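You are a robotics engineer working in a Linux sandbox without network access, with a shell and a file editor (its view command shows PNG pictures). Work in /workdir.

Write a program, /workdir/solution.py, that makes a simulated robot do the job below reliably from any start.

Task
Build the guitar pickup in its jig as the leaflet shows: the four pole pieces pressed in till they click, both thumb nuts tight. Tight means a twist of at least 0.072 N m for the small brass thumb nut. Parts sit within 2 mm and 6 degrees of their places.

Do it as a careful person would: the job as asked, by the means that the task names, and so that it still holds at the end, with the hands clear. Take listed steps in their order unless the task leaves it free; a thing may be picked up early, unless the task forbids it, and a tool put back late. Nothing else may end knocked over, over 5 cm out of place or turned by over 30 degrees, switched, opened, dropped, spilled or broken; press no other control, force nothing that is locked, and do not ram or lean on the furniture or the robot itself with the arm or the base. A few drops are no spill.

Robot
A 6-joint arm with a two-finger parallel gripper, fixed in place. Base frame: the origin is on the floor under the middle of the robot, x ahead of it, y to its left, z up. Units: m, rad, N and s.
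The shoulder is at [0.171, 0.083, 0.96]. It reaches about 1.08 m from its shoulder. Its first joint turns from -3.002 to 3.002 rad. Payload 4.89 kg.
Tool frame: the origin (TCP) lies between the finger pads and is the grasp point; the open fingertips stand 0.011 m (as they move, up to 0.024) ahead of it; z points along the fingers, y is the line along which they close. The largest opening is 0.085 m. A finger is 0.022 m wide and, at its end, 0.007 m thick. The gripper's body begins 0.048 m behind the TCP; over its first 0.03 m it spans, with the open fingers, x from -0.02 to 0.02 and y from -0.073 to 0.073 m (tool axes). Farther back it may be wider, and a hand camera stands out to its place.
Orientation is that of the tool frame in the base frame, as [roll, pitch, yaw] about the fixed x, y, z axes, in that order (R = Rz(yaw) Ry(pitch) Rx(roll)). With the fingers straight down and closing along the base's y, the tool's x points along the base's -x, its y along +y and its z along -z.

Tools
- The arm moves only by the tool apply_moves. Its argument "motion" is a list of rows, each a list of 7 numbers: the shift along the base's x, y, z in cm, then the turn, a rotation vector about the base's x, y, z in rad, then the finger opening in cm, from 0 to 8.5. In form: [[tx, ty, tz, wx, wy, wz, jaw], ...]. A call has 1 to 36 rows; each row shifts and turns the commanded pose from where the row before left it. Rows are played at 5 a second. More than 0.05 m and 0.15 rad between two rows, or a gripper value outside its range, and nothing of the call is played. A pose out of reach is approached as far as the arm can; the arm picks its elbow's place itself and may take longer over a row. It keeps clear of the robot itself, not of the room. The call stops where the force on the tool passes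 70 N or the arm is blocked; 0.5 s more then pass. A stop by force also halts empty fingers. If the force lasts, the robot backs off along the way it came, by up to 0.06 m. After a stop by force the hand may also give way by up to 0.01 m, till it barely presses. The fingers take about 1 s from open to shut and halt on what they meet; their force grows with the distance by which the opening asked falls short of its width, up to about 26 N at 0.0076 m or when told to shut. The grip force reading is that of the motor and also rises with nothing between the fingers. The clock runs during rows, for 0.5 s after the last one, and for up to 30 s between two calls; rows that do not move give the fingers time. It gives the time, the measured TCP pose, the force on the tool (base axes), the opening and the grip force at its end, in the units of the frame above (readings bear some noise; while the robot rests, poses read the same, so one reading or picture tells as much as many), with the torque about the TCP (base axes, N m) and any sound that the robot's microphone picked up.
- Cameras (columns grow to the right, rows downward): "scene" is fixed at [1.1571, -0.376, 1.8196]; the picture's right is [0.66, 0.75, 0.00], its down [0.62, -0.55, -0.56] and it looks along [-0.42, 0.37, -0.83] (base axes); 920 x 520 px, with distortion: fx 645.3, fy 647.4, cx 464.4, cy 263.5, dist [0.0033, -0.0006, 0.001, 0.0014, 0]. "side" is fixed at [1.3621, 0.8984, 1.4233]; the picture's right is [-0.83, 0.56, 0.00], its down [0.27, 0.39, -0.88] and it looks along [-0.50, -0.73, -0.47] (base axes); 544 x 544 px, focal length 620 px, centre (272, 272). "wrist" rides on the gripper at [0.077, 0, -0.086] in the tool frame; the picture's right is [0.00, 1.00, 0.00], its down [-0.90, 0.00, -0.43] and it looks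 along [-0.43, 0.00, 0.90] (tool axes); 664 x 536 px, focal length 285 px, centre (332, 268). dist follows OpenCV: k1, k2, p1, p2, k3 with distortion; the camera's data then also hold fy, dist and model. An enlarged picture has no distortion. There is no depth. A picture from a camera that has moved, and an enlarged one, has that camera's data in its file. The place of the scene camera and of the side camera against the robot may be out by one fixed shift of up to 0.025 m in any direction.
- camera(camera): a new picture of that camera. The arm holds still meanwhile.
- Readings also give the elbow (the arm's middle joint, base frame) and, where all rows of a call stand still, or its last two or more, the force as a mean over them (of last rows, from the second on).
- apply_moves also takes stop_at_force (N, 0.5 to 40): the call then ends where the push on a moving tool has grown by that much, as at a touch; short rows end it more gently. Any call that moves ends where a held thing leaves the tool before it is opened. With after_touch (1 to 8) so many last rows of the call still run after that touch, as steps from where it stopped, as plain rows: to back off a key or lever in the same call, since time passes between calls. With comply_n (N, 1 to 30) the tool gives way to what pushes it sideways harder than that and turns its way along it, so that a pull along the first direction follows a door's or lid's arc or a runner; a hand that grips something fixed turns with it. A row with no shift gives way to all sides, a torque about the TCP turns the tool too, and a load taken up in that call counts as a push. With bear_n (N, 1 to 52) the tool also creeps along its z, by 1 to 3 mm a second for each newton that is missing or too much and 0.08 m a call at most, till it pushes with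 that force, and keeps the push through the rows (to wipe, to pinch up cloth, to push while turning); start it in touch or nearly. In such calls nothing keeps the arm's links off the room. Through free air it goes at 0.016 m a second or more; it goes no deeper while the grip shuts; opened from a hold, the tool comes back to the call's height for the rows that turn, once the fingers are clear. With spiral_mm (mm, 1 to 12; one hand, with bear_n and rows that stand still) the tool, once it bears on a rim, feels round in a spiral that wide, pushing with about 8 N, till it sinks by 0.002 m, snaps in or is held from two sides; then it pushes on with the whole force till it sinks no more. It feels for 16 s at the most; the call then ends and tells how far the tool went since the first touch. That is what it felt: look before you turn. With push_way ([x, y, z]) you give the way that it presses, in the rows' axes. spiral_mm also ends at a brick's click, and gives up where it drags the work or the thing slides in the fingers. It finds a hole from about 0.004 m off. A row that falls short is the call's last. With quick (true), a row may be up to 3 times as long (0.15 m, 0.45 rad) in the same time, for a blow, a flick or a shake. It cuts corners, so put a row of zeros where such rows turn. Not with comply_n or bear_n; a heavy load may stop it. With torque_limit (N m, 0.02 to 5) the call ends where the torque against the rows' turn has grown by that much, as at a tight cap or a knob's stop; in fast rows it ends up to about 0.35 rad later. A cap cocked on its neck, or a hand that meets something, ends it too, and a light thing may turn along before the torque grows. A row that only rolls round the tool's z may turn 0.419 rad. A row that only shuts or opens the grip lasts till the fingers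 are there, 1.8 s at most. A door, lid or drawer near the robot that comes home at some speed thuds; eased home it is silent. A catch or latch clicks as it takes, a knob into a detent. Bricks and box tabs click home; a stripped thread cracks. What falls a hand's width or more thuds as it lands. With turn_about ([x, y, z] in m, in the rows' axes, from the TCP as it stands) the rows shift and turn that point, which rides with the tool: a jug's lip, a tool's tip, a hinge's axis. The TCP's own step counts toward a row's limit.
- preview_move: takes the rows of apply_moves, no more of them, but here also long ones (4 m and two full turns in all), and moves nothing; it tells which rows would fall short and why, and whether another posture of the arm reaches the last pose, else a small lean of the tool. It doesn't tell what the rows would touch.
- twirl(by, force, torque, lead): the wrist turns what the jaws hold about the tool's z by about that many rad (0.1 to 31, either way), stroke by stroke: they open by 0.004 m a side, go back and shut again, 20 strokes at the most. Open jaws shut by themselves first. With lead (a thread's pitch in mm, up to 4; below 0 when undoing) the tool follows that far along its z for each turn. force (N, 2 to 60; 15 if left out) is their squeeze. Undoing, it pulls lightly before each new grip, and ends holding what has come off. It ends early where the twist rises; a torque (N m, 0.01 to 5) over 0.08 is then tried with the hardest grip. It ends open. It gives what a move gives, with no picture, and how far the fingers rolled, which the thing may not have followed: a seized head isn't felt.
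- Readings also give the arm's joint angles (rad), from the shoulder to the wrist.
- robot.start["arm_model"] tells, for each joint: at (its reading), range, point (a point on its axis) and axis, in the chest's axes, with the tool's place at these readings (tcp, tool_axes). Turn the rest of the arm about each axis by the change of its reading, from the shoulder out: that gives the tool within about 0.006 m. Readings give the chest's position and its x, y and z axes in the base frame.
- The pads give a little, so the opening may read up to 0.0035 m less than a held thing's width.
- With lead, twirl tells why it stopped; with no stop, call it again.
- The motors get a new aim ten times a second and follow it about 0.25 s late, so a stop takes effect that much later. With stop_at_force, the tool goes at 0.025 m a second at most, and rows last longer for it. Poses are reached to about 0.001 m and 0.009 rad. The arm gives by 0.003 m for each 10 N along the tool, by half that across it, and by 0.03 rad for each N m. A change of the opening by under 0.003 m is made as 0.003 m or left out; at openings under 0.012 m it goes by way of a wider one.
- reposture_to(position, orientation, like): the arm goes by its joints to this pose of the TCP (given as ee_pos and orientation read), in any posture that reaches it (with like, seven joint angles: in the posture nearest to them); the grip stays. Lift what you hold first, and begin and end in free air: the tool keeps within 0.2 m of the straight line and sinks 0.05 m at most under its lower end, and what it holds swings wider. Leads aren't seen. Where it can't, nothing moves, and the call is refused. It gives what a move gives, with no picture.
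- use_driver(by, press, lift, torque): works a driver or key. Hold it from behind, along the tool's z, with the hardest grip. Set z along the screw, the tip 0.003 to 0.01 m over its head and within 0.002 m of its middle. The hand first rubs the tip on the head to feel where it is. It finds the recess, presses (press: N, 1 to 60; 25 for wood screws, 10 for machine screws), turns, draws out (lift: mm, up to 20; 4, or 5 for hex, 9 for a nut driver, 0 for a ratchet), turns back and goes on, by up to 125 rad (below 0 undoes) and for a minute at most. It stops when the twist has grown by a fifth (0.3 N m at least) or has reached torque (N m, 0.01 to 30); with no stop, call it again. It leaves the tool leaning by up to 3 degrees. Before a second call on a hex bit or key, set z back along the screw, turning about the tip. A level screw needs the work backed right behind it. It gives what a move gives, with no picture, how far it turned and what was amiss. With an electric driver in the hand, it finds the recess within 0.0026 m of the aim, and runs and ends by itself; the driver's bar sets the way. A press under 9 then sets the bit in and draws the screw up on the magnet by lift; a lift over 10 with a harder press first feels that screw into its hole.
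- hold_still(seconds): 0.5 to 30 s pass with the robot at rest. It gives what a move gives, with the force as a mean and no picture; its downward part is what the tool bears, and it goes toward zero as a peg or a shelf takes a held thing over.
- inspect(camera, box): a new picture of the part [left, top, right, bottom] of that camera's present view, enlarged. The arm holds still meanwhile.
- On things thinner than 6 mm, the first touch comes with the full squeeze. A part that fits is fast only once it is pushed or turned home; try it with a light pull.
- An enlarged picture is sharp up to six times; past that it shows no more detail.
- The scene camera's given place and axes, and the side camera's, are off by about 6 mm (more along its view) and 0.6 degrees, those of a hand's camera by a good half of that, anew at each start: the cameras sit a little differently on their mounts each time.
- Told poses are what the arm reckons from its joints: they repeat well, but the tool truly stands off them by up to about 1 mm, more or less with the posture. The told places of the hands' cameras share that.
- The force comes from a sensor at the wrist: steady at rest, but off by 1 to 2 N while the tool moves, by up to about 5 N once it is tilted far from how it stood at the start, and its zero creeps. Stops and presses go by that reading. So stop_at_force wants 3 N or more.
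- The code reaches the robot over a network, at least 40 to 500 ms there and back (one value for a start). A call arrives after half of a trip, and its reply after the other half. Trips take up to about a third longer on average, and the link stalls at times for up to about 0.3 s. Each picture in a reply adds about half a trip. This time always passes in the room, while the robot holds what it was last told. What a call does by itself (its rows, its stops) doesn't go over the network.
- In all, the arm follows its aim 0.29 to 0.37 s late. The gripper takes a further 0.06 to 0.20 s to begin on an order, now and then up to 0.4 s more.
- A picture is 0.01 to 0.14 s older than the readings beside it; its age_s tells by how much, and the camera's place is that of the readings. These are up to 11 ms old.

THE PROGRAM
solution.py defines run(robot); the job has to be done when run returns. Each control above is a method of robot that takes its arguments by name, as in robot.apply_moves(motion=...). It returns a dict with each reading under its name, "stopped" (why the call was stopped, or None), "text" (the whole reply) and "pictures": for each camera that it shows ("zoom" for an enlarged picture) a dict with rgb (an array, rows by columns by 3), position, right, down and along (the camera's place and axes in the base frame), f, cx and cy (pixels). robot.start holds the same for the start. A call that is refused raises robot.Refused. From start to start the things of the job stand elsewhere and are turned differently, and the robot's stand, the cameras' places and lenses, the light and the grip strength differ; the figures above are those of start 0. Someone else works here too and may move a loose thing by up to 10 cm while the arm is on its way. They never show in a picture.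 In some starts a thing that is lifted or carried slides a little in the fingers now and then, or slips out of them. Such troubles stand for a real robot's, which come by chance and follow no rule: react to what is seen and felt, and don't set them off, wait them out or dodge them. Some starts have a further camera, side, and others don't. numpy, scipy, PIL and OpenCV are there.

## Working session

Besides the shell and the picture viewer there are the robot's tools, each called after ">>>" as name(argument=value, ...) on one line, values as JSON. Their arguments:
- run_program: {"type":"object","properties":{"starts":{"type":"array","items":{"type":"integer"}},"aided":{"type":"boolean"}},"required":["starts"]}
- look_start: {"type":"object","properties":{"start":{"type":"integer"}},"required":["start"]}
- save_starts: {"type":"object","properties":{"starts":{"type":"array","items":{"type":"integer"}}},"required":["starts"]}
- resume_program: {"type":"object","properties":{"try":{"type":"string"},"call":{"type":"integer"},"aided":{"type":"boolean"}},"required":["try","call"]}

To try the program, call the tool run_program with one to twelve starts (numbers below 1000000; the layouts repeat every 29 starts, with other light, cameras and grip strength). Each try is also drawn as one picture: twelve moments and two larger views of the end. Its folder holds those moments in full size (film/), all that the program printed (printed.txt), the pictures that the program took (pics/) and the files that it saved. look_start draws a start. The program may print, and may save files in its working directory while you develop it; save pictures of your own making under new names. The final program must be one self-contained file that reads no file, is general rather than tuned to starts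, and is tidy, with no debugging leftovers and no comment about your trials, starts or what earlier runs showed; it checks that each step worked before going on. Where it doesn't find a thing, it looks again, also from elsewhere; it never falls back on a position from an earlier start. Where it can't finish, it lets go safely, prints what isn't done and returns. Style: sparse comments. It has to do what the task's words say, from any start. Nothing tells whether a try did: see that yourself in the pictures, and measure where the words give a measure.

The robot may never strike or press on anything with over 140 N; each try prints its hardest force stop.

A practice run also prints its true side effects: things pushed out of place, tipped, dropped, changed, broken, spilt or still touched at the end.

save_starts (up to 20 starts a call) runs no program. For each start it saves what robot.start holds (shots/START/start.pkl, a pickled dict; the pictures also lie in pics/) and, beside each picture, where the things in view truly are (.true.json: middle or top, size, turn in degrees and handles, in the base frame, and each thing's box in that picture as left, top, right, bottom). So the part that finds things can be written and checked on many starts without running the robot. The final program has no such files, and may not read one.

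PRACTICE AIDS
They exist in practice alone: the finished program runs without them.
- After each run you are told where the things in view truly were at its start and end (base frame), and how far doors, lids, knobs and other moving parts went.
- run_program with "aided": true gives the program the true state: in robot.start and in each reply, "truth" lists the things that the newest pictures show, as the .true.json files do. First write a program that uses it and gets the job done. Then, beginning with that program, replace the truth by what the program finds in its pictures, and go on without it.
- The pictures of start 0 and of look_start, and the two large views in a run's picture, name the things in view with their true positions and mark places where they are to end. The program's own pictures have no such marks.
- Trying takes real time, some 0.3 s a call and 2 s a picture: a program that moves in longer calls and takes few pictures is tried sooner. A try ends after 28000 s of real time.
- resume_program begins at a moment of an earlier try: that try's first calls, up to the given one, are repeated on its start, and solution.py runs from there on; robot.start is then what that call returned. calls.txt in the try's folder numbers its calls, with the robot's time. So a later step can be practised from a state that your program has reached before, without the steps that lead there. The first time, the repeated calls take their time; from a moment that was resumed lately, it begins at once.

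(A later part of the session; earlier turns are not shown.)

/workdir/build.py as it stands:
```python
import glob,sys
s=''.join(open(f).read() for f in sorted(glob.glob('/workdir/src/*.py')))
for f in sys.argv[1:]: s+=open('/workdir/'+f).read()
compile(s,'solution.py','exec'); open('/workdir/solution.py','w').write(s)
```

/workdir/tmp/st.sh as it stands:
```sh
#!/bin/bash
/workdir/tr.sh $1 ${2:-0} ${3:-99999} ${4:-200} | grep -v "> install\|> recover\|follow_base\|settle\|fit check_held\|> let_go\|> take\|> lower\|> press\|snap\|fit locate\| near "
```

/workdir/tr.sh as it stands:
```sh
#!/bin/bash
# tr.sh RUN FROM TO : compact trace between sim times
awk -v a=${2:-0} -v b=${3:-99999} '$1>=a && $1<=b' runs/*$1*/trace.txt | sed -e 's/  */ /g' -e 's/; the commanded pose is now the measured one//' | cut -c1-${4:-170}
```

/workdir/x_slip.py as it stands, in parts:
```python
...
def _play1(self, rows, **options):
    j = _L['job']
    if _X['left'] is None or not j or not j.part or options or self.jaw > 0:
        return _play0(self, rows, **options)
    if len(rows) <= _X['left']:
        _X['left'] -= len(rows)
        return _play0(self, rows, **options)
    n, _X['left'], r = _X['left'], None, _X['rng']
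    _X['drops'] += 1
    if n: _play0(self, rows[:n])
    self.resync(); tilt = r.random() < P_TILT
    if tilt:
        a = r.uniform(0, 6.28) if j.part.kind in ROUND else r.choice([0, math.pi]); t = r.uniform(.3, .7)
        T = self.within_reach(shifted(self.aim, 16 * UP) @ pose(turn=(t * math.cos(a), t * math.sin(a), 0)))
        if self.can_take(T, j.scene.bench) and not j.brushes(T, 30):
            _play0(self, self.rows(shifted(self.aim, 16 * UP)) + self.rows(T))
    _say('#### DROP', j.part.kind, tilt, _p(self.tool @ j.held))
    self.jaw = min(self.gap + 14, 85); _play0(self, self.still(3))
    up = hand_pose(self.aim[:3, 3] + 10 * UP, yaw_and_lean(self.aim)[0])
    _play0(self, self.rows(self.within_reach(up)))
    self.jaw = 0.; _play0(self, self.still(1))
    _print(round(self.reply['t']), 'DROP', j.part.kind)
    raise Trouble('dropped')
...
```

```bash
cd /workdir && ls tmp/scene*; export OMP_NUM_THREADS=1; A=($(ls tmp/scene*.pkl | sed 's/[^0-9]//g')); (python tmp/tight.py pole 0 ${A[0]} ${A[3]} > tmp/o0 2>&1 & python tmp/tight.py nut 1 ${A[1]} ${A[4]} > tmp/o1 2>&1; wait); cat tmp/o0 tmp/o1
```

```text
tmp/scene38.pkl
tmp/scene39.pkl
tmp/scene40.pkl
tmp/scene41.pkl
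tmp/scene42.pkl
tmp/scene43.pkl
tmp/scene44.pkl
tmp/scene45.pkl
tmp/scene46.pkl
tmp/scene47.pkl
38 [46. 21. 19.] lie1.6 yaw-1.3 c4.5 h2 y0.27 l0.25 sp1.5 None 0s
38 [24. 53.  3.] lie1.6 yaw1.5 c5.0 h2 y-0.03 l0.00 sp1.8 None 0s
38 [ -8. -41.   3.] lie1.6 yaw0.0 c3.5 h1 y0.05 l0.00 sp1.0 None 0s
38 [47. 55.  3.] lie1.6 yaw-0.2 c3.6 h1 y-0.24 l0.00 sp1.0 None 0s
38 [-1. 16. 16.] lie1.6 yaw-0.5 c3.3 h1 y-0.54 l0.00 sp1.2 None 0s
38 [63. 43.  3.] lie1.6 yaw-0.9 none fibre 0s
38 [64.  3. 15.] lie1.6 yaw1.5 none fibre 0s
38 [-15. -22.  11.] lie1.6 yaw1.4 none None 1s
38 [73. 96.  3.] lie1.6 yaw-1.2 c4.2 h2 y0.40 l0.00 sp1.8 None 1s
38 [50. 88.  3.] lie1.6 yaw-0.7 none None 1s
38 [-15.  36.   3.] lie1.6 yaw-1.3 c7.0 h2 y0.26 l0.00 sp0.8 None 1s
38 [-60.  59.   3.] lie1.6 yaw1.2 none nut 0s
38 [68. 34.  3.] lie1.6 yaw1.5 none fibre 0s
38 [69.  2. 15.] lie1.6 yaw-0.5 none fibre 0s
41 [-23. -39.   3.] lie1.6 yaw-0.5 none fibre 0s
41 [ 79. -45.   3.] lie1.6 yaw1.3 none cover 0s
41 [-37. -26.  17.] lie1.6 yaw-1.5 c7.1 h2 y0.05 l0.00 sp0.8 None 0s
41 [73. 82.  3.] lie1.6 yaw0.1 c2.8 h1 y0.13 l0.00 sp1.5 None 0s
41 [-85. 108.   3.] lie1.6 yaw-1.4 c3.6 h1 y1.79 l0.00 sp1.5 None 0s
41 [-17. -37.   3.] lie1.6 yaw0.9 none fibre 0s
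41 [-3. -6. 16.] lie1.6 yaw-0.3 c3.8 h2 y1.31 l0.00 sp1.8 None 0s
41 [-73.  53.   3.] lie1.6 yaw-0.5 c7.7 h1 y-0.54 l0.00 sp0.4 nut 0s
41 [-67.  -5.  15.] lie1.6 yaw-0.4 none fibre 0s
41 [-77.  -6.  11.] lie1.6 yaw-0.0 none fibre 0s
41 [ 78. -23.  11.] lie1.6 yaw-1.1 c12.6 h2 y0.48 l0.50 sp0.0 cover 0s
41 [-55. 102.  15.] lie1.6 yaw1.3 c3.6 h2 y-0.29 l0.00 sp1.8 None 0s
41 [ 60. -40.   3.] lie1.6 yaw-0.8 none None 1s
41 [-73. -24.  19.] lie1.6 yaw-1.5 c4.8 h1 y1.68 l0.00 sp1.2 None 0s
Counter({'ok': 25, 'none': 3})
39 [67.  0. 19.] lie3.1 yaw-0.2 c4.4 h3 y1.61 l0.00 sp3.0 None 1s
39 [-87. -19.   7.] lie3.1 yaw-0.5 c0.4 h1 y-1.58 l1.00 sp1.5 None 0s
39 [ 26. -26.  15.] lie1.6 yaw0.4 none None 0s
39 [ 38. -35.   7.] lie3.1 yaw-1.6 c3.9 h3 y0.00 l0.00 sp5.8 None 1s
39 [68. 88.  7.] lie0.0 yaw0.9 c0.5 h0 y0.36 l0.00 sp5.6 None 0s
39 [22. 35.  7.] lie1.6 yaw-1.4 c5.6 h2 y0.21 l0.00 sp2.2 None 0s
39 [-77.  18.  15.] lie0.0 yaw-0.9 c0.2 h0 y1.24 l0.00 sp5.6 None 0s
39 [-75.  -4.  15.] lie3.1 yaw0.5 c4.6 h3 y1.56 l0.00 sp2.8 None 0s
39 [ 33. -36.   7.] lie1.6 yaw1.2 c5.8 h2 y-0.36 l0.00 sp2.2 None 0s
39 [67.  5. 19.] lie3.1 yaw1.2 c4.8 h3 y1.48 l0.25 sp3.0 None 1s
39 [ 86. -10.   7.] lie0.0 yaw0.8 c0.8 h0 y1.30 l0.00 sp4.3 None 0s
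39 [-74.  -1.  15.] lie3.1 yaw1.2 c4.2 h3 y1.48 l0.25 sp4.0 None 1s
39 [ 87. -19.   7.] lie3.1 yaw-0.2 c3.5 h3 y1.61 l0.00 sp5.8 None 1s
39 [-74.  37.   7.] lie0.0 yaw-1.4 c0.6 h0 y0.42 l0.00 sp4.3 None 0s
42 [-53. -37.   7.] lie3.1 yaw1.5 c3.6 h3 y-0.10 l0.00 sp4.9 None 1s
42 [-13. -24.  37.] lie0.0 yaw-1.5 c0.0 h0 y0.29 l0.00 sp5.6 None 0s
42 [52. 92.  7.] lie3.1 yaw-0.3 c4.1 h3 y-0.05 l0.00 sp3.0 None 1s
42 [20. 91.  7.] lie0.0 yaw1.2 c5.9 h0 y0.18 l0.00 sp0.3 None 0s
42 [63. 25. 20.] lie1.6 yaw-0.2 c3.8 h1 y-0.20 l0.25 sp3.8 None 0s
42 [-26.  26.  15.] lie3.1 yaw-1.4 c5.5 h3 y-0.11 l0.50 sp2.0 None 1s
42 [-60.   2.  37.] lie3.1 yaw0.4 c2.7 h3 y1.22 l0.00 sp5.8 None 0s
42 [-68. -38.   7.] lie1.6 yaw0.5 c4.5 h1 y0.45 l0.00 sp1.1 None 0s
42 [-51. -10.  37.] lie3.1 yaw1.3 c3.8 h3 y-0.01 l0.00 sp2.9 None 0s
42 [54. 89.  7.] lie3.1 yaw-0.3 c3.2 h3 y-0.02 l0.00 sp5.8 None 1s
42 [73.  6. 15.] lie0.0 yaw-0.2 c0.5 h0 y1.59 l0.00 sp5.6 None 1s
42 [85. 10.  7.] lie3.1 yaw-1.3 c4.2 h3 y1.59 l0.00 sp5.8 None 1s
42 [-71. -34.   7.] lie0.0 yaw1.4 c0.7 h0 y-0.43 l0.00 sp4.3 None 0s
42 [-34. 128.   7.] lie3.1 yaw1.1 c4.1 h3 y0.09 l0.00 sp3.0 None 2s
Counter({'ok': 27, 'none': 1})
```

```bash
cd /workdir && sed -i "s/^P_DROP, P_TILT, MAX_DROPS = .*/P_DROP, P_TILT, MAX_DROPS = .55, .9, 4/; s/^KINDS = .*/KINDS = ('base', 'coil', 'fibre', 'cover', 'ring')/; s/t = r.uniform(.3, .7)/t = r.uniform(.5, 1.05)/" x_slip.py && python build.py hooks.py x_slip.py
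```

```text
(no output)
```

>>> run_program(starts=[184,190,193,194,197,199], aided=true)

```text
start 184: the program ran to its end; ended at 761 s after 478 calls; force stops 0; side effects: none; picture: runs/027_start184/film.png
truly, at the start (base frame, m): studded base plate middle [0.814, 0.008, 0.887], turned -75.0 degrees; copper coil middle [0.744, 0.019, 0.865], turned 75.0 degrees; red fibre plate middle [0.756, 0.005, 0.869], turned -105.0 degrees; cream pickup cover middle [0.827, 0.172, 0.871], turned 168.0 degrees; wooden mounting ring middle [0.684, -0.137, 0.872], turned -97.0 degrees; steel pole piece middle [0.7, 0.069, 0.877], turned -90.0 degrees; steel pole piece middle [0.7, 0.033, 0.877], turned -90.0 degrees; steel pole piece middle [0.7, -0.003, 0.877], turned -90.0 degrees; steel pole piece middle [0.7, -0.039, 0.877], turned -90.0 degrees; small brass thumb nut middle [0.658, 0.046, 0.867], turned -97.0 degrees; small brass thumb nut middle [0.75, -0.077, 0.867], turned 97.0 degrees
truly, at the end (base frame, m): studded base plate middle [0.811, 0.015, 0.883], turned -90.0 degrees; copper coil middle [0.729, 0.027, 0.865], turned 85.0 degrees; red fibre plate middle [0.74, 0.006, 0.871], turned -105.0 degrees; cream pickup cover middle [0.827, 0.172, 0.871], turned 168.0 degrees; wooden mounting ring middle [0.684, -0.137, 0.872], turned -97.0 degrees; steel pole piece middle [0.811, 0.023, 0.882], turned -15.0 degrees; steel pole piece middle [0.811, 0.008, 0.882], turned -15.0 degrees; steel pole piece middle [0.811, -0.007, 0.882], turned -15.0 degrees; steel pole piece middle [0.811, 0.038, 0.882], turned -15.0 degrees; small brass thumb nut middle [0.658, 0.046, 0.867], turned -97.0 degrees; small brass thumb nut middle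 [0.75, -0.077, 0.867], turned 97.0 degrees; cross-head screwdriver middle [1.0, -0.077, 0.872], turned 10.0 degrees; outer bass tuning key middle [0.913, -0.284, 0.896], turned to 0.0 degrees (shut 0.0, open 360.0); inner bass tuning key middle [0.927, -0.332, 0.896], turned to 0.0 degrees (shut 0.0, open 360.0); outer treble tuning key middle [0.993, -0.261, 0.896], turned to -0.0 degrees (shut 0.0, open 360.0); tin face plate middle [0.98, 0.19, 0.86], turned -88.0 degrees
truly, parts that move: outer bass string post turns from 0 (shut) to 360 (open) degrees: 0 at the start, 0 to 0 on the way, 0 at the end; outer bass tuning key turns from 0 (shut) to 360 (open) degrees: 0 at the start, 0 to 0 on the way, 0 at the end; inner bass tuning key turns from 0 (shut) to 360 (open) degrees: 0 at the start, 0 to 0 on the way, 0 at the end; outer treble tuning key turns from 0 (shut) to 360 (open) degrees: -0 at the start, -0 to -0 on the way, -0 at the end; inner treble tuning key turns from 0 (shut) to 360 (open) degrees: -0 at the start, -0 to -0 on the way, -0 at the end; outer treble string post turns from 0 (shut) to 360 (open) degrees: -0 at the start, -0 to -0 on the way, -0 at the end; inner bass string post turns from 0 (shut) to 360 (open) degrees: 0 at the start, 0 to 0 on the way, 0 at the end
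120 DROP base
120 Trying again: dropped
436 Trying again: the fingers missed the coil
510 Trying again: a finger met something beside the part
521 Trying again: there is no room to grip the coil
559 Trying again: a finger met something beside the part
569 Trying again: there is no room to grip the coil
618 Trying again: a finger met something beside the part
645 Trying again: there is no room to grip the coil
693 Trying again: a finger met something beside the part
703 Trying again: there is no room to grip the coil
758 Trying again: the fingers missed the coil
758 Stopped: the coil could not be fitted. Not fitted: coil, fibre plate, cover, mounting ring, thumb nut, thumb nut
cpu 134 views 173 calls 306

start 190: the program ran to its end; ended at 1012 s after 471 calls; force stops 0; side effects: none; picture: runs/027_start190/film.png
truly, at the start (base frame, m): studded base plate middle [0.826, 0.241, 0.886], turned -149.0 degrees; copper coil middle [0.856, 0.248, 0.865], turned -93.0 degrees; red fibre plate middle [0.948, 0.049, 0.869], turned 65.0 degrees; cream pickup cover middle [0.952, 0.22, 0.871], turned 41.0 degrees; wooden mounting ring middle [0.796, -0.099, 0.868], turned -84.0 degrees; steel pole piece middle [0.8, 0.119, 0.877], turned -90.0 degrees; steel pole piece middle [0.8, 0.083, 0.877], turned -90.0 degrees; steel pole piece middle [0.8, 0.047, 0.877], turned -90.0 degrees; steel pole piece middle [0.8, 0.011, 0.877], turned -90.0 degrees; small brass thumb nut middle [0.844, 0.121, 0.867], turned 105.0 degrees; small brass thumb nut middle [0.906, -0.21, 0.867], turned -1.0 degrees
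truly, at the end (base frame, m): studded base plate middle [0.91, 0.064, 0.883], turned -90.0 degrees; copper coil middle [0.91, 0.063, 0.878], turned -90.0 degrees; red fibre plate middle [0.91, 0.064, 0.885], turned 90.0 degrees; cream pickup cover middle [0.91, 0.064, 0.884], turned 90.0 degrees; wooden mounting ring middle [0.911, 0.064, 0.887], turned -90.0 degrees; steel pole piece middle [0.91, 0.072, 0.882], turned -15.0 degrees; steel pole piece middle [0.91, 0.057, 0.882], turned -14.0 degrees; steel pole piece middle [0.91, 0.042, 0.882], turned -15.0 degrees; steel pole piece middle [0.91, 0.087, 0.882], turned -15.0 degrees; small brass thumb nut middle [0.911, 0.014, 0.897], turned 158.0 degrees; small brass thumb nut middle [0.91, 0.114, 0.897], turned 59.0 degrees; cross-head screwdriver middle [1.1, -0.027, 0.872], turned 10.0 degrees; outer bass tuning key middle [1.013, -0.234, 0.896], turned to 0.0 degrees (shut 0.0, open 360.0); inner bass tuning key middle [1.027, -0.282, 0.896], turned to 0.0 degrees (shut 0.0, open 360.0); outer treble tuning key middle [1.093, -0.212, 0.896], turned to -0.0 degrees (shut 0.0, open 360.0); tin face plate middle [1.08, 0.24, 0.86], turned -88.0 degrees
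truly, parts that move: outer bass tuning key turns from 0 (shut) to 360 (open) degrees: 0 at the start, 0 to 0 on the way, 0 at the end; outer bass string post turns from 0 (shut) to 360 (open) degrees: 0 at the start, 0 to 0 on the way, 0 at the end; outer treble string post turns from 0 (shut) to 360 (open) degrees: -0 at the start, -0 to -0 on the way, -0 at the end; outer treble tuning key turns from 0 (shut) to 360 (open) degrees: -0 at the start, -0 to -0 on the way, -0 at the end; inner bass tuning key turns from 0 (shut) to 360 (open) degrees: 0 at the start, 0 to 0 on the way, 0 at the end; inner treble tuning key turns from 0 (shut) to 360 (open) degrees: -0 at the start, -0 to -0 on the way, -0 at the end
395 DROP coil
395 Trying again: dropped
1008 The pickup is built.
cpu 61 views 134 calls 338

start 193: the program ran to its end; ended at 1056 s after 513 calls; force stops 0; side effects: none; picture: runs/027_start193/film.png
truly, at the start (base frame, m): studded base plate middle [0.822, 0.162, 0.886], turned 106.0 degrees; copper coil middle [0.834, 0.133, 0.865], turned -96.0 degrees; red fibre plate middle [0.947, 0.015, 0.867], turned 121.0 degrees; cream pickup cover middle [0.939, 0.129, 0.871], turned -48.0 degrees; wooden mounting ring middle [0.799, -0.195, 0.868], turned -87.0 degrees; steel pole piece middle [0.8, 0.069, 0.877], turned -90.0 degrees; steel pole piece middle [0.8, 0.033, 0.877], turned -90.0 degrees; steel pole piece middle [0.8, -0.003, 0.877], turned -90.0 degrees; steel pole piece middle [0.8, -0.039, 0.877], turned -90.0 degrees; small brass thumb nut middle [0.913, -0.279, 0.867], turned -32.0 degrees; small brass thumb nut middle [0.843, 0.072, 0.867], turned -56.0 degrees
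truly, at the end (base frame, m): studded base plate middle [0.91, 0.015, 0.883], turned 90.0 degrees; copper coil middle [0.91, 0.016, 0.878], turned -89.0 degrees; red fibre plate middle [0.91, 0.016, 0.885], turned -90.0 degrees; cream pickup cover middle [0.91, 0.016, 0.884], turned 91.0 degrees; wooden mounting ring middle [0.91, 0.016, 0.887], turned -89.0 degrees; steel pole piece middle [0.91, 0.023, 0.882], turned -15.0 degrees; steel pole piece middle [0.91, 0.038, 0.882], turned -15.0 degrees; small brass thumb nut middle [0.91, 0.065, 0.897], turned 15.0 degrees; small brass thumb nut middle [0.911, -0.035, 0.897], turned -10.0 degrees; cross-head screwdriver middle [1.1, -0.077, 0.872], turned 10.0 degrees; outer bass tuning key middle [1.013, -0.284, 0.896], turned to 0.0 degrees (shut 0.0, open 360.0); outer bass string post middle [1.041, -0.276, 0.923], turned to 0.0 degrees (shut 0.0, open 360.0); outer treble string post middle [1.066, -0.269, 0.923], turned to -0.0 degrees (shut 0.0, open 360.0); inner bass tuning key middle [1.027, -0.332, 0.896], turned to 0.0 degrees (shut 0.0, open 360.0); outer treble tuning key middle [1.093, -0.262, 0.896], turned to -0.0 degrees (shut 0.0, open 360.0); inner bass string post middle [1.055, -0.324, 0.923], turned to 0.0 degrees (shut 0.0, open 360.0)
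truly, parts that move: outer bass tuning key turns from 0 (shut) to 360 (open) degrees: 0 at the start, 0 to 0 on the way, 0 at the end; outer bass string post turns from 0 (shut) to 360 (open) degrees: 0 at the start, 0 to 0 on the way, 0 at the end; outer treble string post turns from 0 (shut) to 360 (open) degrees: -0 at the start, -0 to -0 on the way, -0 at the end; inner bass string post turns from 0 (shut) to 360 (open) degrees: 0 at the start, 0 to 0 on the way, 0 at the end; inner bass tuning key turns from 0 (shut) to 360 (open) degrees: 0 at the start, 0 to 0 on the way, 0 at the end; outer treble tuning key turns from 0 (shut) to 360 (open) degrees: -0 at the start, -0 to -0 on the way, -0 at the end
559 DROP ring
559 Trying again: dropped
1052 The pickup is built.
cpu 59 views 140 calls 374

start 194: the program ran to its end; ended at 617 s after 302 calls; force stops 0; side effects: none; picture: runs/027_start194/film.png
truly, at the start (base frame, m): studded base plate middle [0.847, 0.072, 0.88], turned -124.0 degrees; copper coil middle [0.873, 0.047, 0.865], turned 85.0 degrees; red fibre plate middle [0.876, -0.083, 0.868], turned -32.0 degrees; cream pickup cover middle [0.965, -0.008, 0.871], turned -80.0 degrees; wooden mounting ring middle [0.799, -0.252, 0.868], turned -96.0 degrees; steel pole piece middle [0.8, -0.031, 0.877], turned -90.0 degrees; steel pole piece middle [0.8, -0.067, 0.877], turned -90.0 degrees; steel pole piece middle [0.8, -0.103, 0.877], turned -90.0 degrees; steel pole piece middle [0.8, -0.139, 0.877], turned -90.0 degrees; small brass thumb nut middle [0.757, -0.078, 0.867], turned 26.0 degrees; small brass thumb nut middle [0.958, -0.151, 0.867], turned 116.0 degrees
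truly, at the end (base frame, m): studded base plate middle [0.894, -0.248, 0.872], turned 86.0 degrees; copper coil middle [0.873, 0.047, 0.865], turned 85.0 degrees; red fibre plate middle [0.887, -0.329, 0.861], turned 0.0 degrees; cream pickup cover middle [0.967, -0.008, 0.871], turned -82.0 degrees; wooden mounting ring middle [0.844, -0.38, 0.862], turned -180.0 degrees; steel pole piece middle [0.8, -0.031, 0.877], turned -90.0 degrees; steel pole piece middle [0.8, -0.067, 0.877], turned -90.0 degrees; steel pole piece middle [0.8, -0.103, 0.877], turned -90.0 degrees; steel pole piece middle [0.8, -0.139, 0.877], turned -90.0 degrees; small brass thumb nut middle [0.757, -0.078, 0.867], turned 26.0 degrees; small brass thumb nut middle [0.958, -0.151, 0.867], turned 116.0 degrees; cross-head screwdriver middle [1.1, -0.177, 0.872], turned 10.0 degrees; outer bass tuning key middle [1.014, -0.384, 0.896], turned to 0.0 degrees (shut 0.0, open 360.0); outer treble tuning key middle [1.093, -0.361, 0.896], turned to -0.0 degrees (shut 0.0, open 360.0); tin face plate middle [1.08, 0.09, 0.86], turned -88.0 degrees
truly, parts that move: outer bass tuning key turns from 0 (shut) to 360 (open) degrees: 0 at the start, 0 to 0 on the way, 0 at the end; inner bass tuning key turns from 0 (shut) to 360 (open) degrees: 0 at the start, 0 to 0 on the way, 0 at the end; outer bass string post turns from 0 (shut) to 360 (open) degrees: 0 at the start, 0 to 0 on the way, 0 at the end; outer treble tuning key turns from 0 (shut) to 360 (open) degrees: -0 at the start, -0 to -0 on the way, -0 at the end; inner bass string post turns from 0 (shut) to 360 (open) degrees: 0 at the start, 0 to 0 on the way, 0 at the end
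146 DROP base
146 Trying again: dropped
233 Trying again: there is no room to grip the base plate
280 Trying again: there is no room to grip the base plate
459 Trying again: there is no room to put the base plate down
464 Trying again: there is no room to put the base plate down
470 Trying again: there is no room to put the base plate down
476 Trying again: there is no room to put the base plate down
481 Trying again: the part slipped out of the fingers
607 Trying again: there is no room to put the base plate down
608 Trying again: there is no room to put the base plate down
608 Stopped: the base plate could not be fitted. Not fitted: base plate, pole piece, pole piece, pole piece, pole piece, coil, fibre plate, cover, mounting ring, thumb nut, thumb nut
cpu 259 views 105 calls 198

start 197: the program ran to its end; ended at 1262 s after 536 calls; force stops 0; side effects: none; picture: runs/027_start197/film.png
truly, at the start (base frame, m): studded base plate middle [0.93, 0.009, 0.887], turned -143.0 degrees; copper coil middle [0.846, 0.147, 0.865], turned -63.0 degrees; red fibre plate middle [0.876, -0.11, 0.866], turned 93.0 degrees; cream pickup cover middle [0.966, 0.129, 0.871], turned 157.0 degrees; wooden mounting ring middle [0.762, -0.215, 0.87], turned -89.0 degrees; steel pole piece middle [0.8, 0.019, 0.877], turned -90.0 degrees; steel pole piece middle [0.8, -0.017, 0.877], turned -90.0 degrees; steel pole piece middle [0.8, -0.053, 0.877], turned -90.0 degrees; steel pole piece middle [0.8, -0.089, 0.877], turned -90.0 degrees; small brass thumb nut middle [0.955, -0.155, 0.867], turned 139.0 degrees; small brass thumb nut middle [0.954, -0.116, 0.867], turned 169.0 degrees
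truly, at the end (base frame, m): studded base plate middle [0.91, -0.036, 0.883], turned -90.0 degrees; copper coil middle [0.91, -0.035, 0.878], turned -89.0 degrees; red fibre plate middle [0.91, -0.035, 0.885], turned 91.0 degrees; cream pickup cover middle [0.91, -0.035, 0.884], turned 91.0 degrees; wooden mounting ring middle [0.91, -0.036, 0.887], turned -90.0 degrees; steel pole piece middle [0.91, -0.028, 0.882], turned -14.0 degrees; steel pole piece middle [0.91, -0.043, 0.882], turned -14.0 degrees; steel pole piece middle [0.91, -0.058, 0.882], turned -14.0 degrees; steel pole piece middle [0.91, -0.013, 0.882], turned -15.0 degrees; small brass thumb nut middle [0.91, 0.014, 0.897], turned -151.0 degrees; small brass thumb nut middle [0.911, -0.086, 0.897], turned -126.0 degrees; cross-head screwdriver middle [1.1, -0.127, 0.872], turned 10.0 degrees; outer bass tuning key middle [1.013, -0.334, 0.896], turned to 0.0 degrees (shut 0.0, open 360.0); outer bass string post middle [1.041, -0.326, 0.923], turned to 0.0 degrees (shut 0.0, open 360.0); outer treble string post middle [1.066, -0.319, 0.923], turned to -0.0 degrees (shut 0.0, open 360.0); outer treble tuning key middle [1.093, -0.312, 0.896], turned to -0.0 degrees (shut 0.0, open 360.0)
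truly, parts that move: outer bass string post turns from 0 (shut) to 360 (open) degrees: 0 at the start, 0 to 0 on the way, 0 at the end; outer bass tuning key turns from 0 (shut) to 360 (open) degrees: 0 at the start, 0 to 0 on the way, 0 at the end; outer treble string post turns from 0 (shut) to 360 (open) degrees: -0 at the start, -0 to -0 on the way, -0 at the end; inner bass tuning key turns from 0 (shut) to 360 (open) degrees: 0 at the start, 0 to 0 on the way, 0 at the end; outer treble tuning key turns from 0 (shut) to 360 (open) degrees: -0 at the start, -0 to -0 on the way, -0 at the end
175 DROP base
175 Trying again: dropped
979 Trying again: the part slipped out of the fingers
1257 The pickup is built.
cpu 116 views 156 calls 381

start 199: the program ran to its end; ended at 971 s after 473 calls; force stops 0; side effects: none; picture: runs/027_start199/film.png
truly, at the start (base frame, m): studded base plate middle [0.648, 0.11, 0.885], turned 127.0 degrees; copper coil middle [0.718, 0.095, 0.865], turned -91.0 degrees; red fibre plate middle [0.748, -0.002, 0.873], turned -125.0 degrees; cream pickup cover middle [0.82, 0.105, 0.871], turned 103.0 degrees; wooden mounting ring middle [0.612, -0.187, 0.87], turned -85.0 degrees; steel pole piece middle [0.65, 0.019, 0.877], turned -90.0 degrees; steel pole piece middle [0.65, -0.017, 0.877], turned -90.0 degrees; steel pole piece middle [0.65, -0.053, 0.877], turned -90.0 degrees; steel pole piece middle [0.65, -0.089, 0.877], turned -90.0 degrees; small brass thumb nut middle [0.683, -0.138, 0.867], turned 161.0 degrees; small brass thumb nut middle [0.757, 0.095, 0.867], turned 29.0 degrees
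truly, at the end (base frame, m): studded base plate middle [0.76, -0.035, 0.883], turned 90.0 degrees; copper coil middle [0.76, -0.034, 0.878], turned -89.0 degrees; red fibre plate middle [0.761, -0.034, 0.885], turned -90.0 degrees; cream pickup cover middle [0.76, -0.035, 0.884], turned 91.0 degrees; wooden mounting ring middle [0.76, -0.034, 0.887], turned -89.0 degrees; steel pole piece middle [0.76, -0.027, 0.882], turned -15.0 degrees; steel pole piece middle [0.76, -0.042, 0.882], turned -15.0 degrees; steel pole piece middle [0.76, -0.057, 0.882], turned -15.0 degrees; steel pole piece middle [0.76, -0.012, 0.882], turned -15.0 degrees; small brass thumb nut middle [0.761, -0.085, 0.897], turned -146.0 degrees; small brass thumb nut middle [0.76, 0.015, 0.897], turned 90.0 degrees; cross-head screwdriver middle [0.95, -0.127, 0.872], turned 10.0 degrees; outer bass tuning key middle [0.863, -0.334, 0.896], turned to 0.0 degrees (shut 0.0, open 360.0); inner bass tuning key middle [0.877, -0.382, 0.896], turned to 0.0 degrees (shut 0.0, open 360.0); outer treble tuning key middle [0.943, -0.311, 0.896], turned to -0.0 degrees (shut 0.0, open 360.0); tin face plate middle [0.93, 0.14, 0.86], turned -88.0 degrees
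truly, parts that move: outer bass string post turns from 0 (shut) to 360 (open) degrees: 0 at the start, 0 to 0 on the way, 0 at the end; outer bass tuning key turns from 0 (shut) to 360 (open) degrees: 0 at the start, 0 to 0 on the way, 0 at the end; inner bass tuning key turns from 0 (shut) to 360 (open) degrees: 0 at the start, 0 to 0 on the way, 0 at the end; outer treble tuning key turns from 0 (shut) to 360 (open) degrees: -0 at the start, -0 to -0 on the way, -0 at the end; outer treble string post turns from 0 (shut) to 360 (open) degrees: -0 at the start, -0 to -0 on the way, -0 at the end; inner bass string post turns from 0 (shut) to 360 (open) degrees: 0 at the start, 0 to 0 on the way, 0 at the end
432 DROP cover
432 Trying again: dropped
967 The pickup is built.
cpu 93 views 137 calls 337
```

```bash
cd /workdir && tmp/st.sh 027_start184 410 800 190 | head -70
```

```text
 410.9 v89 feel 1 short 3.07 at [810.2 38.7 912.4] F [-0.2 -0.3 0.8] (4,)
 413.3 v89 feel 1 short 10.80 at [810.5 38.3 911.2] F [-0.1 -0.1 0.9] (15, 1.5)
 424.0 v93 locate 1 coil(743.6 18.7 860.7 y1.31 t0.00) TRUE [ 0.4 0.3 -1.2] t0:0
 424.0 v93 > pick coil(743.6 18.7 860.7 y1.31 t0.00) Grip(c0.3 [743.56 18.67 887.7 ] yaw1.31 lean0.00 shut21.7 wide28.7 spare6.8 bench0)
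 428.7 v94 fit pick coil (743.5 18.7 860.7 y1.31 t0.00) d [-0.08 0.06 -0.02 -0.13 0.05 -0.28] s [0.75]
 431.2 v94 feel 1 short 6.23 at [743.9 18.5 893.9] F [ 0.5 -0.1 0.2] ()
 436.4 v94 #### Trying again: the fingers missed the coil
 438.2 v94 > search_again coil (810.3 15.5 873.8 y1.57 t0.00) [3]
 448.5 v98 seek coil 6s (727.0 31.5 860.8 y1.49 t0.00) s0.69 c0.96 | (727.0 31.5 860.8 y1.49 t0.00) s0.69 c0.96 | (725.9 19.9 860.8 y1.48 t0.00) s0.47 c0.70
 462.2 v100 seek coil 3s (727.1 31.1 860.8 y1.49 t0.00) s0.81 c0.94 | (727.1 31.1 860.8 y1.49 t0.00) s0.81 c0.94 | (728.1 42.0 860.8 y1.49 t0.00) s0.53 c0.75
 462.2 v100 locate 1 coil(727.1 31.1 860.8 y1.49 t0.00) TRUE [ 0.9 -0.1 -1.3] t0:0
 462.2 v100 > search_again ring (810.3 15.5 873.8 y1.57 t0.00) [3]
 477.3 v104 seek ring 3s (683.9 -136.3 870.2 y1.45 t0.01) s0.80 c0.87 | (683.9 -136.3 870.1 y1.45 t0.01) s0.79 c0.87 | (686.7 -114.8 870.1 y1.45 t0.01) s0.50 c0.42
 488.2 v106 seek ring 2s (683.7 -136.4 870.4 y1.45 t0.00) s0.83 c0.58 | (683.3 -139.6 870.4 y1.45 t0.00) s0.55 c0.55 | (685.9 -119.2 870.4 y1.45 t0.01) s0.48 c0.36
 488.2 v106 locate 1 ring(683.7 -136.4 870.4 y1.45 t0.00) TRUE [ 0.3 -0.6 -0.9] t0:0
 499.2 v110 locate 1 coil(727.1 31.5 860.8 y1.49 t0.00) TRUE [ 0.9 -0.5 -1.3] t0:0
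 499.2 v110 > pick coil(727.1 31.5 860.8 y1.49 t0.00) Grip(c6.0 [727.1 31.52 884.64] yaw-0.08 lean0.00 shut68.6 wide72.0 spare2.8 bench1)
 506.9 v110 feel 1 short 2.05 at [728.6 31.7 897.7] F [-0.4 -0.3 1.1] ()
 507.9 v111 fit pick coil (726.8 31.6 860.8 y1.49 t0.00) d [-0.34 0.06 -0.01 0.03 0.13 0.11] s [0.87]
 509.6 v111 feel 1 short 14.07 at [727. 30.7 897.2] F [-0.1 0.4 1.5] ()
 509.6 v111 #### Trying again: a finger met something beside the part
 520.7 v115 locate 1 coil(727.3 31.3 860.8 y1.49 t0.00) TRUE [ 0.7 -0.3 -1.3] t0:0
 520.7 v115 #### Trying again: there is no room to grip the coil
 552.0 v123 locate 1 coil(727.2 31.2 860.8 y1.49 t0.00) TRUE [ 0.8 -0.2 -1.3] t0:0
 552.0 v123 > pick coil(727.2 31.2 860.8 y1.49 t0.00) Grip(c6.0 [727.2 31.23 884.63] yaw-0.08 lean0.00 shut68.6 wide72.0 spare2.8 bench1)
 557.2 v124 fit pick coil (726.8 31.5 860.8 y1.49 t0.00) d [-0.39 0.25 0. -0. -0.05 0.27] s [0.83]
 558.9 v124 feel 1 short 14.17 at [727.3 31.1 897.3] F [0.1 0.9 2.5] ()
 558.9 v124 #### Trying again: a finger met something beside the part
 568.9 v128 locate 1 coil(727.3 31.2 860.7 y1.49 t0.00) TRUE [ 0.7 -0.2 -1.2] t0:0
 568.9 v128 #### Trying again: there is no room to grip the coil
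 571.5 v128 > search_again coil (810.3 15.6 873.8 y1.57 t0.00) [3]
 580.8 v132 seek coil 8s (726.8 31.7 860.8 y1.49 t0.00) s0.74 c0.92 | (726.8 31.7 860.8 y1.49 t0.00) s0.74 c0.92 | (715.6 27.4 871.8 y1.54 t1.33) s0.64 c0.67
 596.1 v134 seek coil 3s (727.0 31.3 860.8 y1.49 t0.00) s0.80 c0.94 | (727.0 31.3 860.8 y1.49 t0.00) s0.80 c0.94 | (710.5 28.4 879.8 y1.53 t1.43) s0.57 c0.59
 596.1 v134 locate 1 coil(727.0 31.3 860.8 y1.49 t0.00) TRUE [ 1. -0.3 -1.3] t0:0
 606.8 v138 locate 1 coil(726.9 31.1 860.8 y1.49 t0.00) TRUE [ 1.1 -0.1 -1.3] t0:0
 606.8 v138 > pick coil(726.9 31.1 860.8 y1.49 t0.00) Grip(c6.0 [726.94 31.13 884.63] yaw-0.08 lean0.00 shut68.6 wide72.0 spare2.8 bench1)
 615.3 v138 feel 1 short 2.16 at [727.5 30.8 897.8] F [-0.2 0.5 0.2] ()
 616.3 v139 fit pick coil (726.8 31.7 860.8 y1.49 t0.00) d [-0.12 0.55 -0.01 0.01 -0.04 0.32] s [0.81]
 618.2 v139 feel 1 short 14.17 at [727.4 30.9 897.3] F [0.3 1.5 1.8] ()
 618.2 v139 #### Trying again: a finger met something beside the part
 645.1 v147 locate 1 coil(727.1 31.4 860.8 y1.49 t0.00) TRUE [ 0.9 -0.4 -1.3] t0:0
 645.1 v147 #### Trying again: there is no room to grip the coil
 647.7 v147 > search_again coil (810.2 15.6 873.8 y1.57 t0.00) [3]
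 656.9 v151 seek coil 7s (726.9 31.6 860.8 y1.49 t0.00) s0.74 c0.93 | (726.9 31.6 860.8 y1.49 t0.00) s0.74 c0.93 | (716.7 27.9 868.4 y1.50 t1.27) s0.57 c0.66
 671.5 v153 seek coil 3s (727.2 31.3 860.8 y1.49 t0.00) s0.79 c0.94 | (727.2 31.3 860.8 y1.49 t0.00) s0.79 c0.94 | (728.2 43.1 860.8 y1.49 t0.00) s0.51 c0.74
 671.5 v153 locate 1 coil(727.2 31.3 860.8 y1.49 t0.00) TRUE [ 0.8 -0.3 -1.3] t0:0
 681.8 v157 locate 1 coil(727.0 31.3 860.8 y1.49 t0.00) TRUE [ 1. -0.3 -1.3] t0:0
 681.8 v157 > pick coil(727.0 31.3 860.8 y1.49 t0.00) Grip(c6.0 [727.04 31.3 884.64] yaw-0.08 lean0.00 shut68.6 wide72.0 spare2.8 bench1)
 690.4 v157 feel 1 short 2.06 at [727.2 31.4 897.7] F [0.5 0.9 1. ] ()
 691.5 v158 fit pick coil (726.7 31.7 860.8 y1.49 t0.00) d [-0.33 0.36 -0.01 0. 0.02 0.21] s [0.85]
 693.2 v158 feel 1 short 14.07 at [727.1 31.2 897.2] F [-0.3 1. 1.5] ()
 693.2 v158 #### Trying again: a finger met something beside the part
 703.1 v162 locate 1 coil(727.1 31.3 860.8 y1.49 t0.00) TRUE [ 0.9 -0.3 -1.3] t0:0
 703.1 v162 #### Trying again: there is no room to grip the coil
 705.7 v162 > search_again coil (810.2 15.5 873.8 y1.57 t0.00) [3]
 715.0 v166 seek coil 7s (727.1 31.6 860.8 y1.48 t0.00) s0.74 c0.93 | (727.1 31.6 860.8 y1.48 t0.00) s0.74 c0.93 | (716.5 24.6 868.2 y1.50 t1.27) s0.59 c0.60
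 729.6 v168 seek coil 3s (727.3 31.3 860.8 y1.49 t0.00) s0.81 c0.95 | (727.3 31.3 860.8 y1.49 t0.00) s0.81 c0.95 | (728.2 43.2 860.8 y1.50 t0.00) s0.48 c0.73
 729.6 v168 locate 1 coil(728.2 43.2 860.8 y1.50 t0.00) TRUE [ -0.2 -12.2 -1.3] t0:0
 740.4 v172 locate 1 coil(728.0 42.3 860.8 y1.49 t0.00) TRUE [ -0. -11.3 -1.3] t0:0
 740.4 v172 > pick coil(728.0 42.3 860.8 y1.49 t0.00) Grip(c3.8 [728.01 42.33 880.66] yaw-0.08 lean0.00 shut68.6 wide74.2 spare6.8 bench0)
 748.7 v172 feel 0 short 1.14 at [728.2 43.1 896.8] F [-1. -0.3 -0.5] ()
 749.8 v173 fit pick coil (727.6 41.9 860.8 y1.49 t0.00) d [-0.4 -0.48 0.01 -0.02 -0.02 0.3 ] s [0.58]
 752.4 v173 feel 1 short 5.03 at [727.5 42.5 885.7] F [-0.6 -0.1 0.6] ()
 758.1 v173 #### Trying again: the fingers missed the coil
 758.1 v173 #### Stopped: the coil could not be fitted. Not fitted: coil, fibre plate, cover, mounting ring, thumb nut, thumb nut
 758.1 v173 > withdraw
```

```bash
cd /workdir && tmp/st.sh 027_start194 130 800 190 | head -70
```

```text
 132.5 v23 check_held [ 0.9 50.14 40.84] [0.01 0.01 1.58] gap 3.6 TRUE [-0. 0.4 0.5] t29:28
 139.6 v23 #### DROP base True (910.4 -71.3 939.8 y1.58 t0.59)
 146.1 v23 #### Trying again: dropped
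 147.8 v23 > search_again base (909.7 -85.2 868.1 y1.57 t0.00) [3]
 155.8 v27 seek base 9s (957.1 -42.3 879.7 y1.66 t2.07) s0.49 c0.96 | (955.6 -60.0 887.0 y1.66 t3.09) s0.50 c0.84 | (953.7 -42.3 882.4 y1.66 t0.05) s0.39 c0.96
 168.3 v29 seek base 6s (954.0 -48.7 886.0 y1.65 t0.26) s0.34 c0.72 | (965.4 -53.0 890.0 y1.66 t1.63) s0.35 c0.68 | (965.3 -50.4 893.2 y1.66 t1.63) s0.35 c0.67
 168.3 v29 locate 1 base(954.0 -48.7 886.0 y1.65 t0.26) TRUE [ -5.6 7. -25.5] t168:14
 168.3 v29 > search_again cover (909.7 -85.2 868.1 y1.57 t0.00) [3]
 183.8 v33 seek cover 23s (967.8 -7.6 860.1 y1.72 t0.00) s0.73 c0.75 | (967.8 -7.6 860.1 y1.72 t0.00) s0.73 c0.75 | (967.8 -7.6 881.6 y-1.42 t3.14) s0.47 c0.72
 210.1 v35 seek cover 17s (967.7 -7.7 860.1 y1.71 t0.00) s0.86 c0.75 | (967.7 -7.7 860.1 y1.71 t0.00) s0.86 c0.75 | (967.7 -7.6 881.6 y-1.43 t3.14) s0.55 c0.73
 210.1 v35 locate 1 cover(967.7 -7.7 860.1 y1.71 t0.00) TRUE [0.3 0.7 0.2] t0:0
 233.0 v39 seek base 7s (954.3 -42.6 889.6 y-1.48 t2.93) s0.82 c0.94 | (953.9 -42.5 888.9 y-1.49 t3.08) s0.69 c0.94 | (953.9 -42.7 889.2 y1.66 t3.08) s0.67 c0.94
 233.0 v39 locate 1 base(954.3 -42.6 889.6 y-1.48 t2.93) TRUE [ 0.7 -0.1 0. ] t168:168
 233.0 v39 #### Trying again: there is no room to grip the base plate
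 242.9 v39 > search_again base (909.8 -85.2 868.1 y1.57 t0.00) [3]
 251.8 v43 seek base 10s (953.5 -42.7 884.3 y1.66 t0.22) s0.50 c0.97 | (950.8 -42.5 881.6 y-1.48 t2.04) s0.42 c0.97 | (953.7 -42.7 882.5 y1.66 t0.05) s0.41 c0.97
 266.3 v45 seek base 7s (954.5 -42.6 889.7 y-1.48 t2.93) s0.80 c0.94 | (954.5 -42.6 889.7 y-1.48 t2.93) s0.80 c0.94 | (954.1 -42.8 888.5 y1.66 t3.12) s0.68 c0.94
 266.3 v45 locate 1 base(954.5 -42.6 889.7 y-1.48 t2.93) TRUE [ 0.5 -0. 0. ] t168:168
 279.9 v49 locate 1 base(954.5 -42.7 889.5 y-1.48 t2.92) TRUE [0.7 0.1 0.1] t168:167
 279.9 v49 #### Trying again: there is no room to grip the base plate
 293.8 v53 > search_again cover (909.8 -85.1 868.1 y1.57 t0.00) [3]
 309.8 v57 seek cover 15s (967.8 -7.6 860.1 y1.72 t0.00) s0.55 c0.48 | (967.8 -7.6 860.1 y1.72 t0.00) s0.55 c0.48 | (967.8 -7.6 881.6 y-1.43 t3.14) s0.36 c0.47
 328.8 v59 seek cover 10s (967.7 -7.7 860.1 y1.71 t0.00) s0.60 c0.45 | (967.7 -7.7 860.1 y1.71 t0.00) s0.60 c0.45 | (990.8 -41.7 886.6 y-1.43 t1.47) s0.43 c0.56
 328.8 v59 locate 1 cover(967.7 -7.7 860.1 y1.71 t0.00) TRUE [0.3 0.7 0.2] t0:0
 328.8 v59 > search_again base (909.8 -85.1 868.1 y1.57 t0.00) [3]
 349.3 v63 seek base 8s (956.1 -42.5 881.1 y1.66 t2.21) s0.52 c0.97 | (959.2 -42.0 873.8 y1.66 t0.14) s0.46 c0.97 | (961.9 -61.8 872.0 y1.69 t0.14) s0.38 c0.86
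 361.5 v65 seek base 6s (955.6 -65.4 884.2 y1.66 t0.08) s0.37 c0.75 | (956.1 -71.3 884.2 y1.66 t0.08) s0.36 c0.77 | (953.6 -42.7 883.5 y1.66 t0.12) s0.34 c0.77
 361.5 v65 locate 1 base(955.6 -65.4 884.2 y1.66 t0.08) TRUE [ -4.8 22.4 -24.2] t168:4
 361.5 v65 > search_again cover (909.8 -85.1 868.1 y1.57 t0.00) [3]
 377.6 v69 seek cover 24s (967.7 -7.6 860.1 y1.72 t0.00) s0.68 c0.62 | (967.7 -7.6 860.1 y1.72 t0.00) s0.68 c0.62 | (967.7 -7.6 881.6 y-1.43 t3.14) s0.43 c0.59
 405.1 v71 seek cover 18s (967.7 -7.7 860.1 y1.71 t0.00) s0.75 c0.62 | (967.7 -7.7 860.1 y1.71 t0.00) s0.75 c0.62 | (967.8 -7.6 881.6 y-1.43 t3.14) s0.49 c0.62
 405.1 v71 locate 1 cover(967.7 -7.7 860.1 y1.71 t0.00) TRUE [0.3 0.7 0.2] t0:0
 429.4 v75 seek base 8s (953.4 -42.7 884.5 y1.66 t0.21) s0.48 c0.94 | (953.7 -43.6 884.0 y1.66 t0.06) s0.37 c0.94 | (952.6 -32.6 884.4 y1.66 t0.20) s0.34 c0.88
 429.4 v75 locate 1 base(953.4 -42.7 884.5 y1.66 t0.21) TRUE [ -4.5 -0.5 -24.2] t168:11
 429.4 v75 > pick base(953.4 -42.7 884.5 y1.66 t0.21) Grip(c4.3 [954.02 -42.69 905.7 ] yaw1.66 lean0.01 shut30.4 wide37.4 spare2.9 bench1)
 444.9 v75 feel 0 short 0.35 at [954.5 -42.7 923.1] F [-0.1 -0.2 1. ] ()
 445.8 v76 fit pick base (953.5 -42.7 884.5 y1.66 t0.20) d [ 0.1 0.01 0. 0.04 -0. -0.03] s [0.47]
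 448.7 v76 feel 0 short -0.01 at [954. -42.9 904.2] F [-0.9 0.5 1.8] ()
 451.5 v77 check_held [ 0.12 0.7 20.17] [ 0.18 0.01 -0. ] gap 30.4 TRUE [ -5. -0.6 -24.2] t168:10
 451.5 v77 > set_down
 458.9 v77 feel 1 short 27.97 at [ 833.7 -379.4 904.8] F [-0.2 -0.5 1.5] ()
 458.9 v77 #### Trying again: there is no room to put the base plate down
 460.4 v78 check_held [ 0.1 0.76 19.93] [0.19 0.01 0. ] gap 30.4 TRUE [ 0.2 6. -24.6] t166:12
 460.4 v78 > set_down
 464.5 v78 feel 1 short 28.33 at [ 812.3 -378.5 904.9] F [-0.1 -0.4 1.9] ()
 464.5 v78 #### Trying again: there is no room to put the base plate down
 466.1 v79 check_held [ 0.01 0.71 20.22] [0.18 0.01 0. ] gap 30.4 TRUE [ 0.1 5.2 -24.1] t167:11
 466.1 v79 > set_down
 470.4 v79 feel 1 short 27.74 at [ 833. -379.1 904.7] F [-0.8 -0.3 0.9] ()
 470.4 v79 #### Trying again: there is no room to put the base plate down
 472.0 v80 check_held [ 0.14 0.77 19.81] [ 0.2 0.02 -0. ] gap 30.4 TRUE [ 0.1 5.7 -24.4] t165:13
 472.0 v80 > set_down
 476.0 v80 feel 1 short 28.39 at [ 812.2 -379.1 904.9] F [0.5 0. 1.7] ()
 476.0 v80 #### Trying again: there is no room to put the base plate down
 477.6 v81 check_held [ 0.03 0.7 20.26] [ 0.18 0.02 -0. ] gap 30.4 TRUE [ 0.4 4.9 -24.2] t167:10
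 477.6 v81 > set_down
 481.3 v81 !! [] stopped in row 1: the held thing left the tool gap 6.0 [ 833. -379.8 908.7]
 481.3 v81 #### Trying again: the part slipped out of the fingers
 483.0 v81 > search_again base (909.8 -85.1 868.1 y1.57 t0.00) [3]
 490.9 v85 seek base 9s (831.1 -315.4 883.0 y0.12 t2.18) s0.62 c0.92 | (831.5 -318.2 877.1 y0.14 t2.11) s0.58 c0.70 | (811.9 -323.9 886.2 y0.14 t1.98) s0.47 c0.76
 507.1 v87 seek base 6s (831.1 -314.7 875.5 y0.14 t1.96) s0.85 c0.73 | (807.5 -318.0 876.0 y0.14 t1.96) s0.68 c0.66 | (831.8 -319.2 873.5 y-3.00 t1.18) s0.55 c0.72
 507.1 v87 locate 1 base(831.1 -314.7 875.4 y0.14 t1.96) TRUE [-0. 0.5 0.2] t112:112
 524.3 v91 locate 1 base(831.2 -314.7 875.6 y0.14 t1.96) TRUE [-0.1 0.5 0.1] t112:112
 528.9 v93 locate 1 ring(797.4 -251.4 866.0 y1.48 t0.26) TRUE [ 1. 3.4 -0.5] t15:14
 528.9 v93 > pick ring(797.4 -251.4 866.0 y1.48 t0.26) Grip(c4.3 [ 798.95 -251.51 883.89] yaw1.48 lean0.06 shut46.1 wide53.1 spare2.9 bench1)
 533.4 v94 fit pick ring (797.5 -251.6 866.0 y1.48 t0.26) d [ 0.12 -0.26 0. -0.06 -0.11 0.02] s [0.54]
 536.5 v94 feel 0 short -0.50 at [ 799.2 -251.1 881.9] F [0.4 0. 1.3] ()
 540.0 v95 check_held [-3.03 0.63 17.07] [ 0.2 -0. -0. ] gap 46.0 TRUE [-0.3 -0.4 0.4] t15:14
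 540.0 v95 > set_down
 549.9 v95 feel 1 short 7.40 at [ 841. -381.1 881.8] F [-0.3 -0.1 1.6] ()
```

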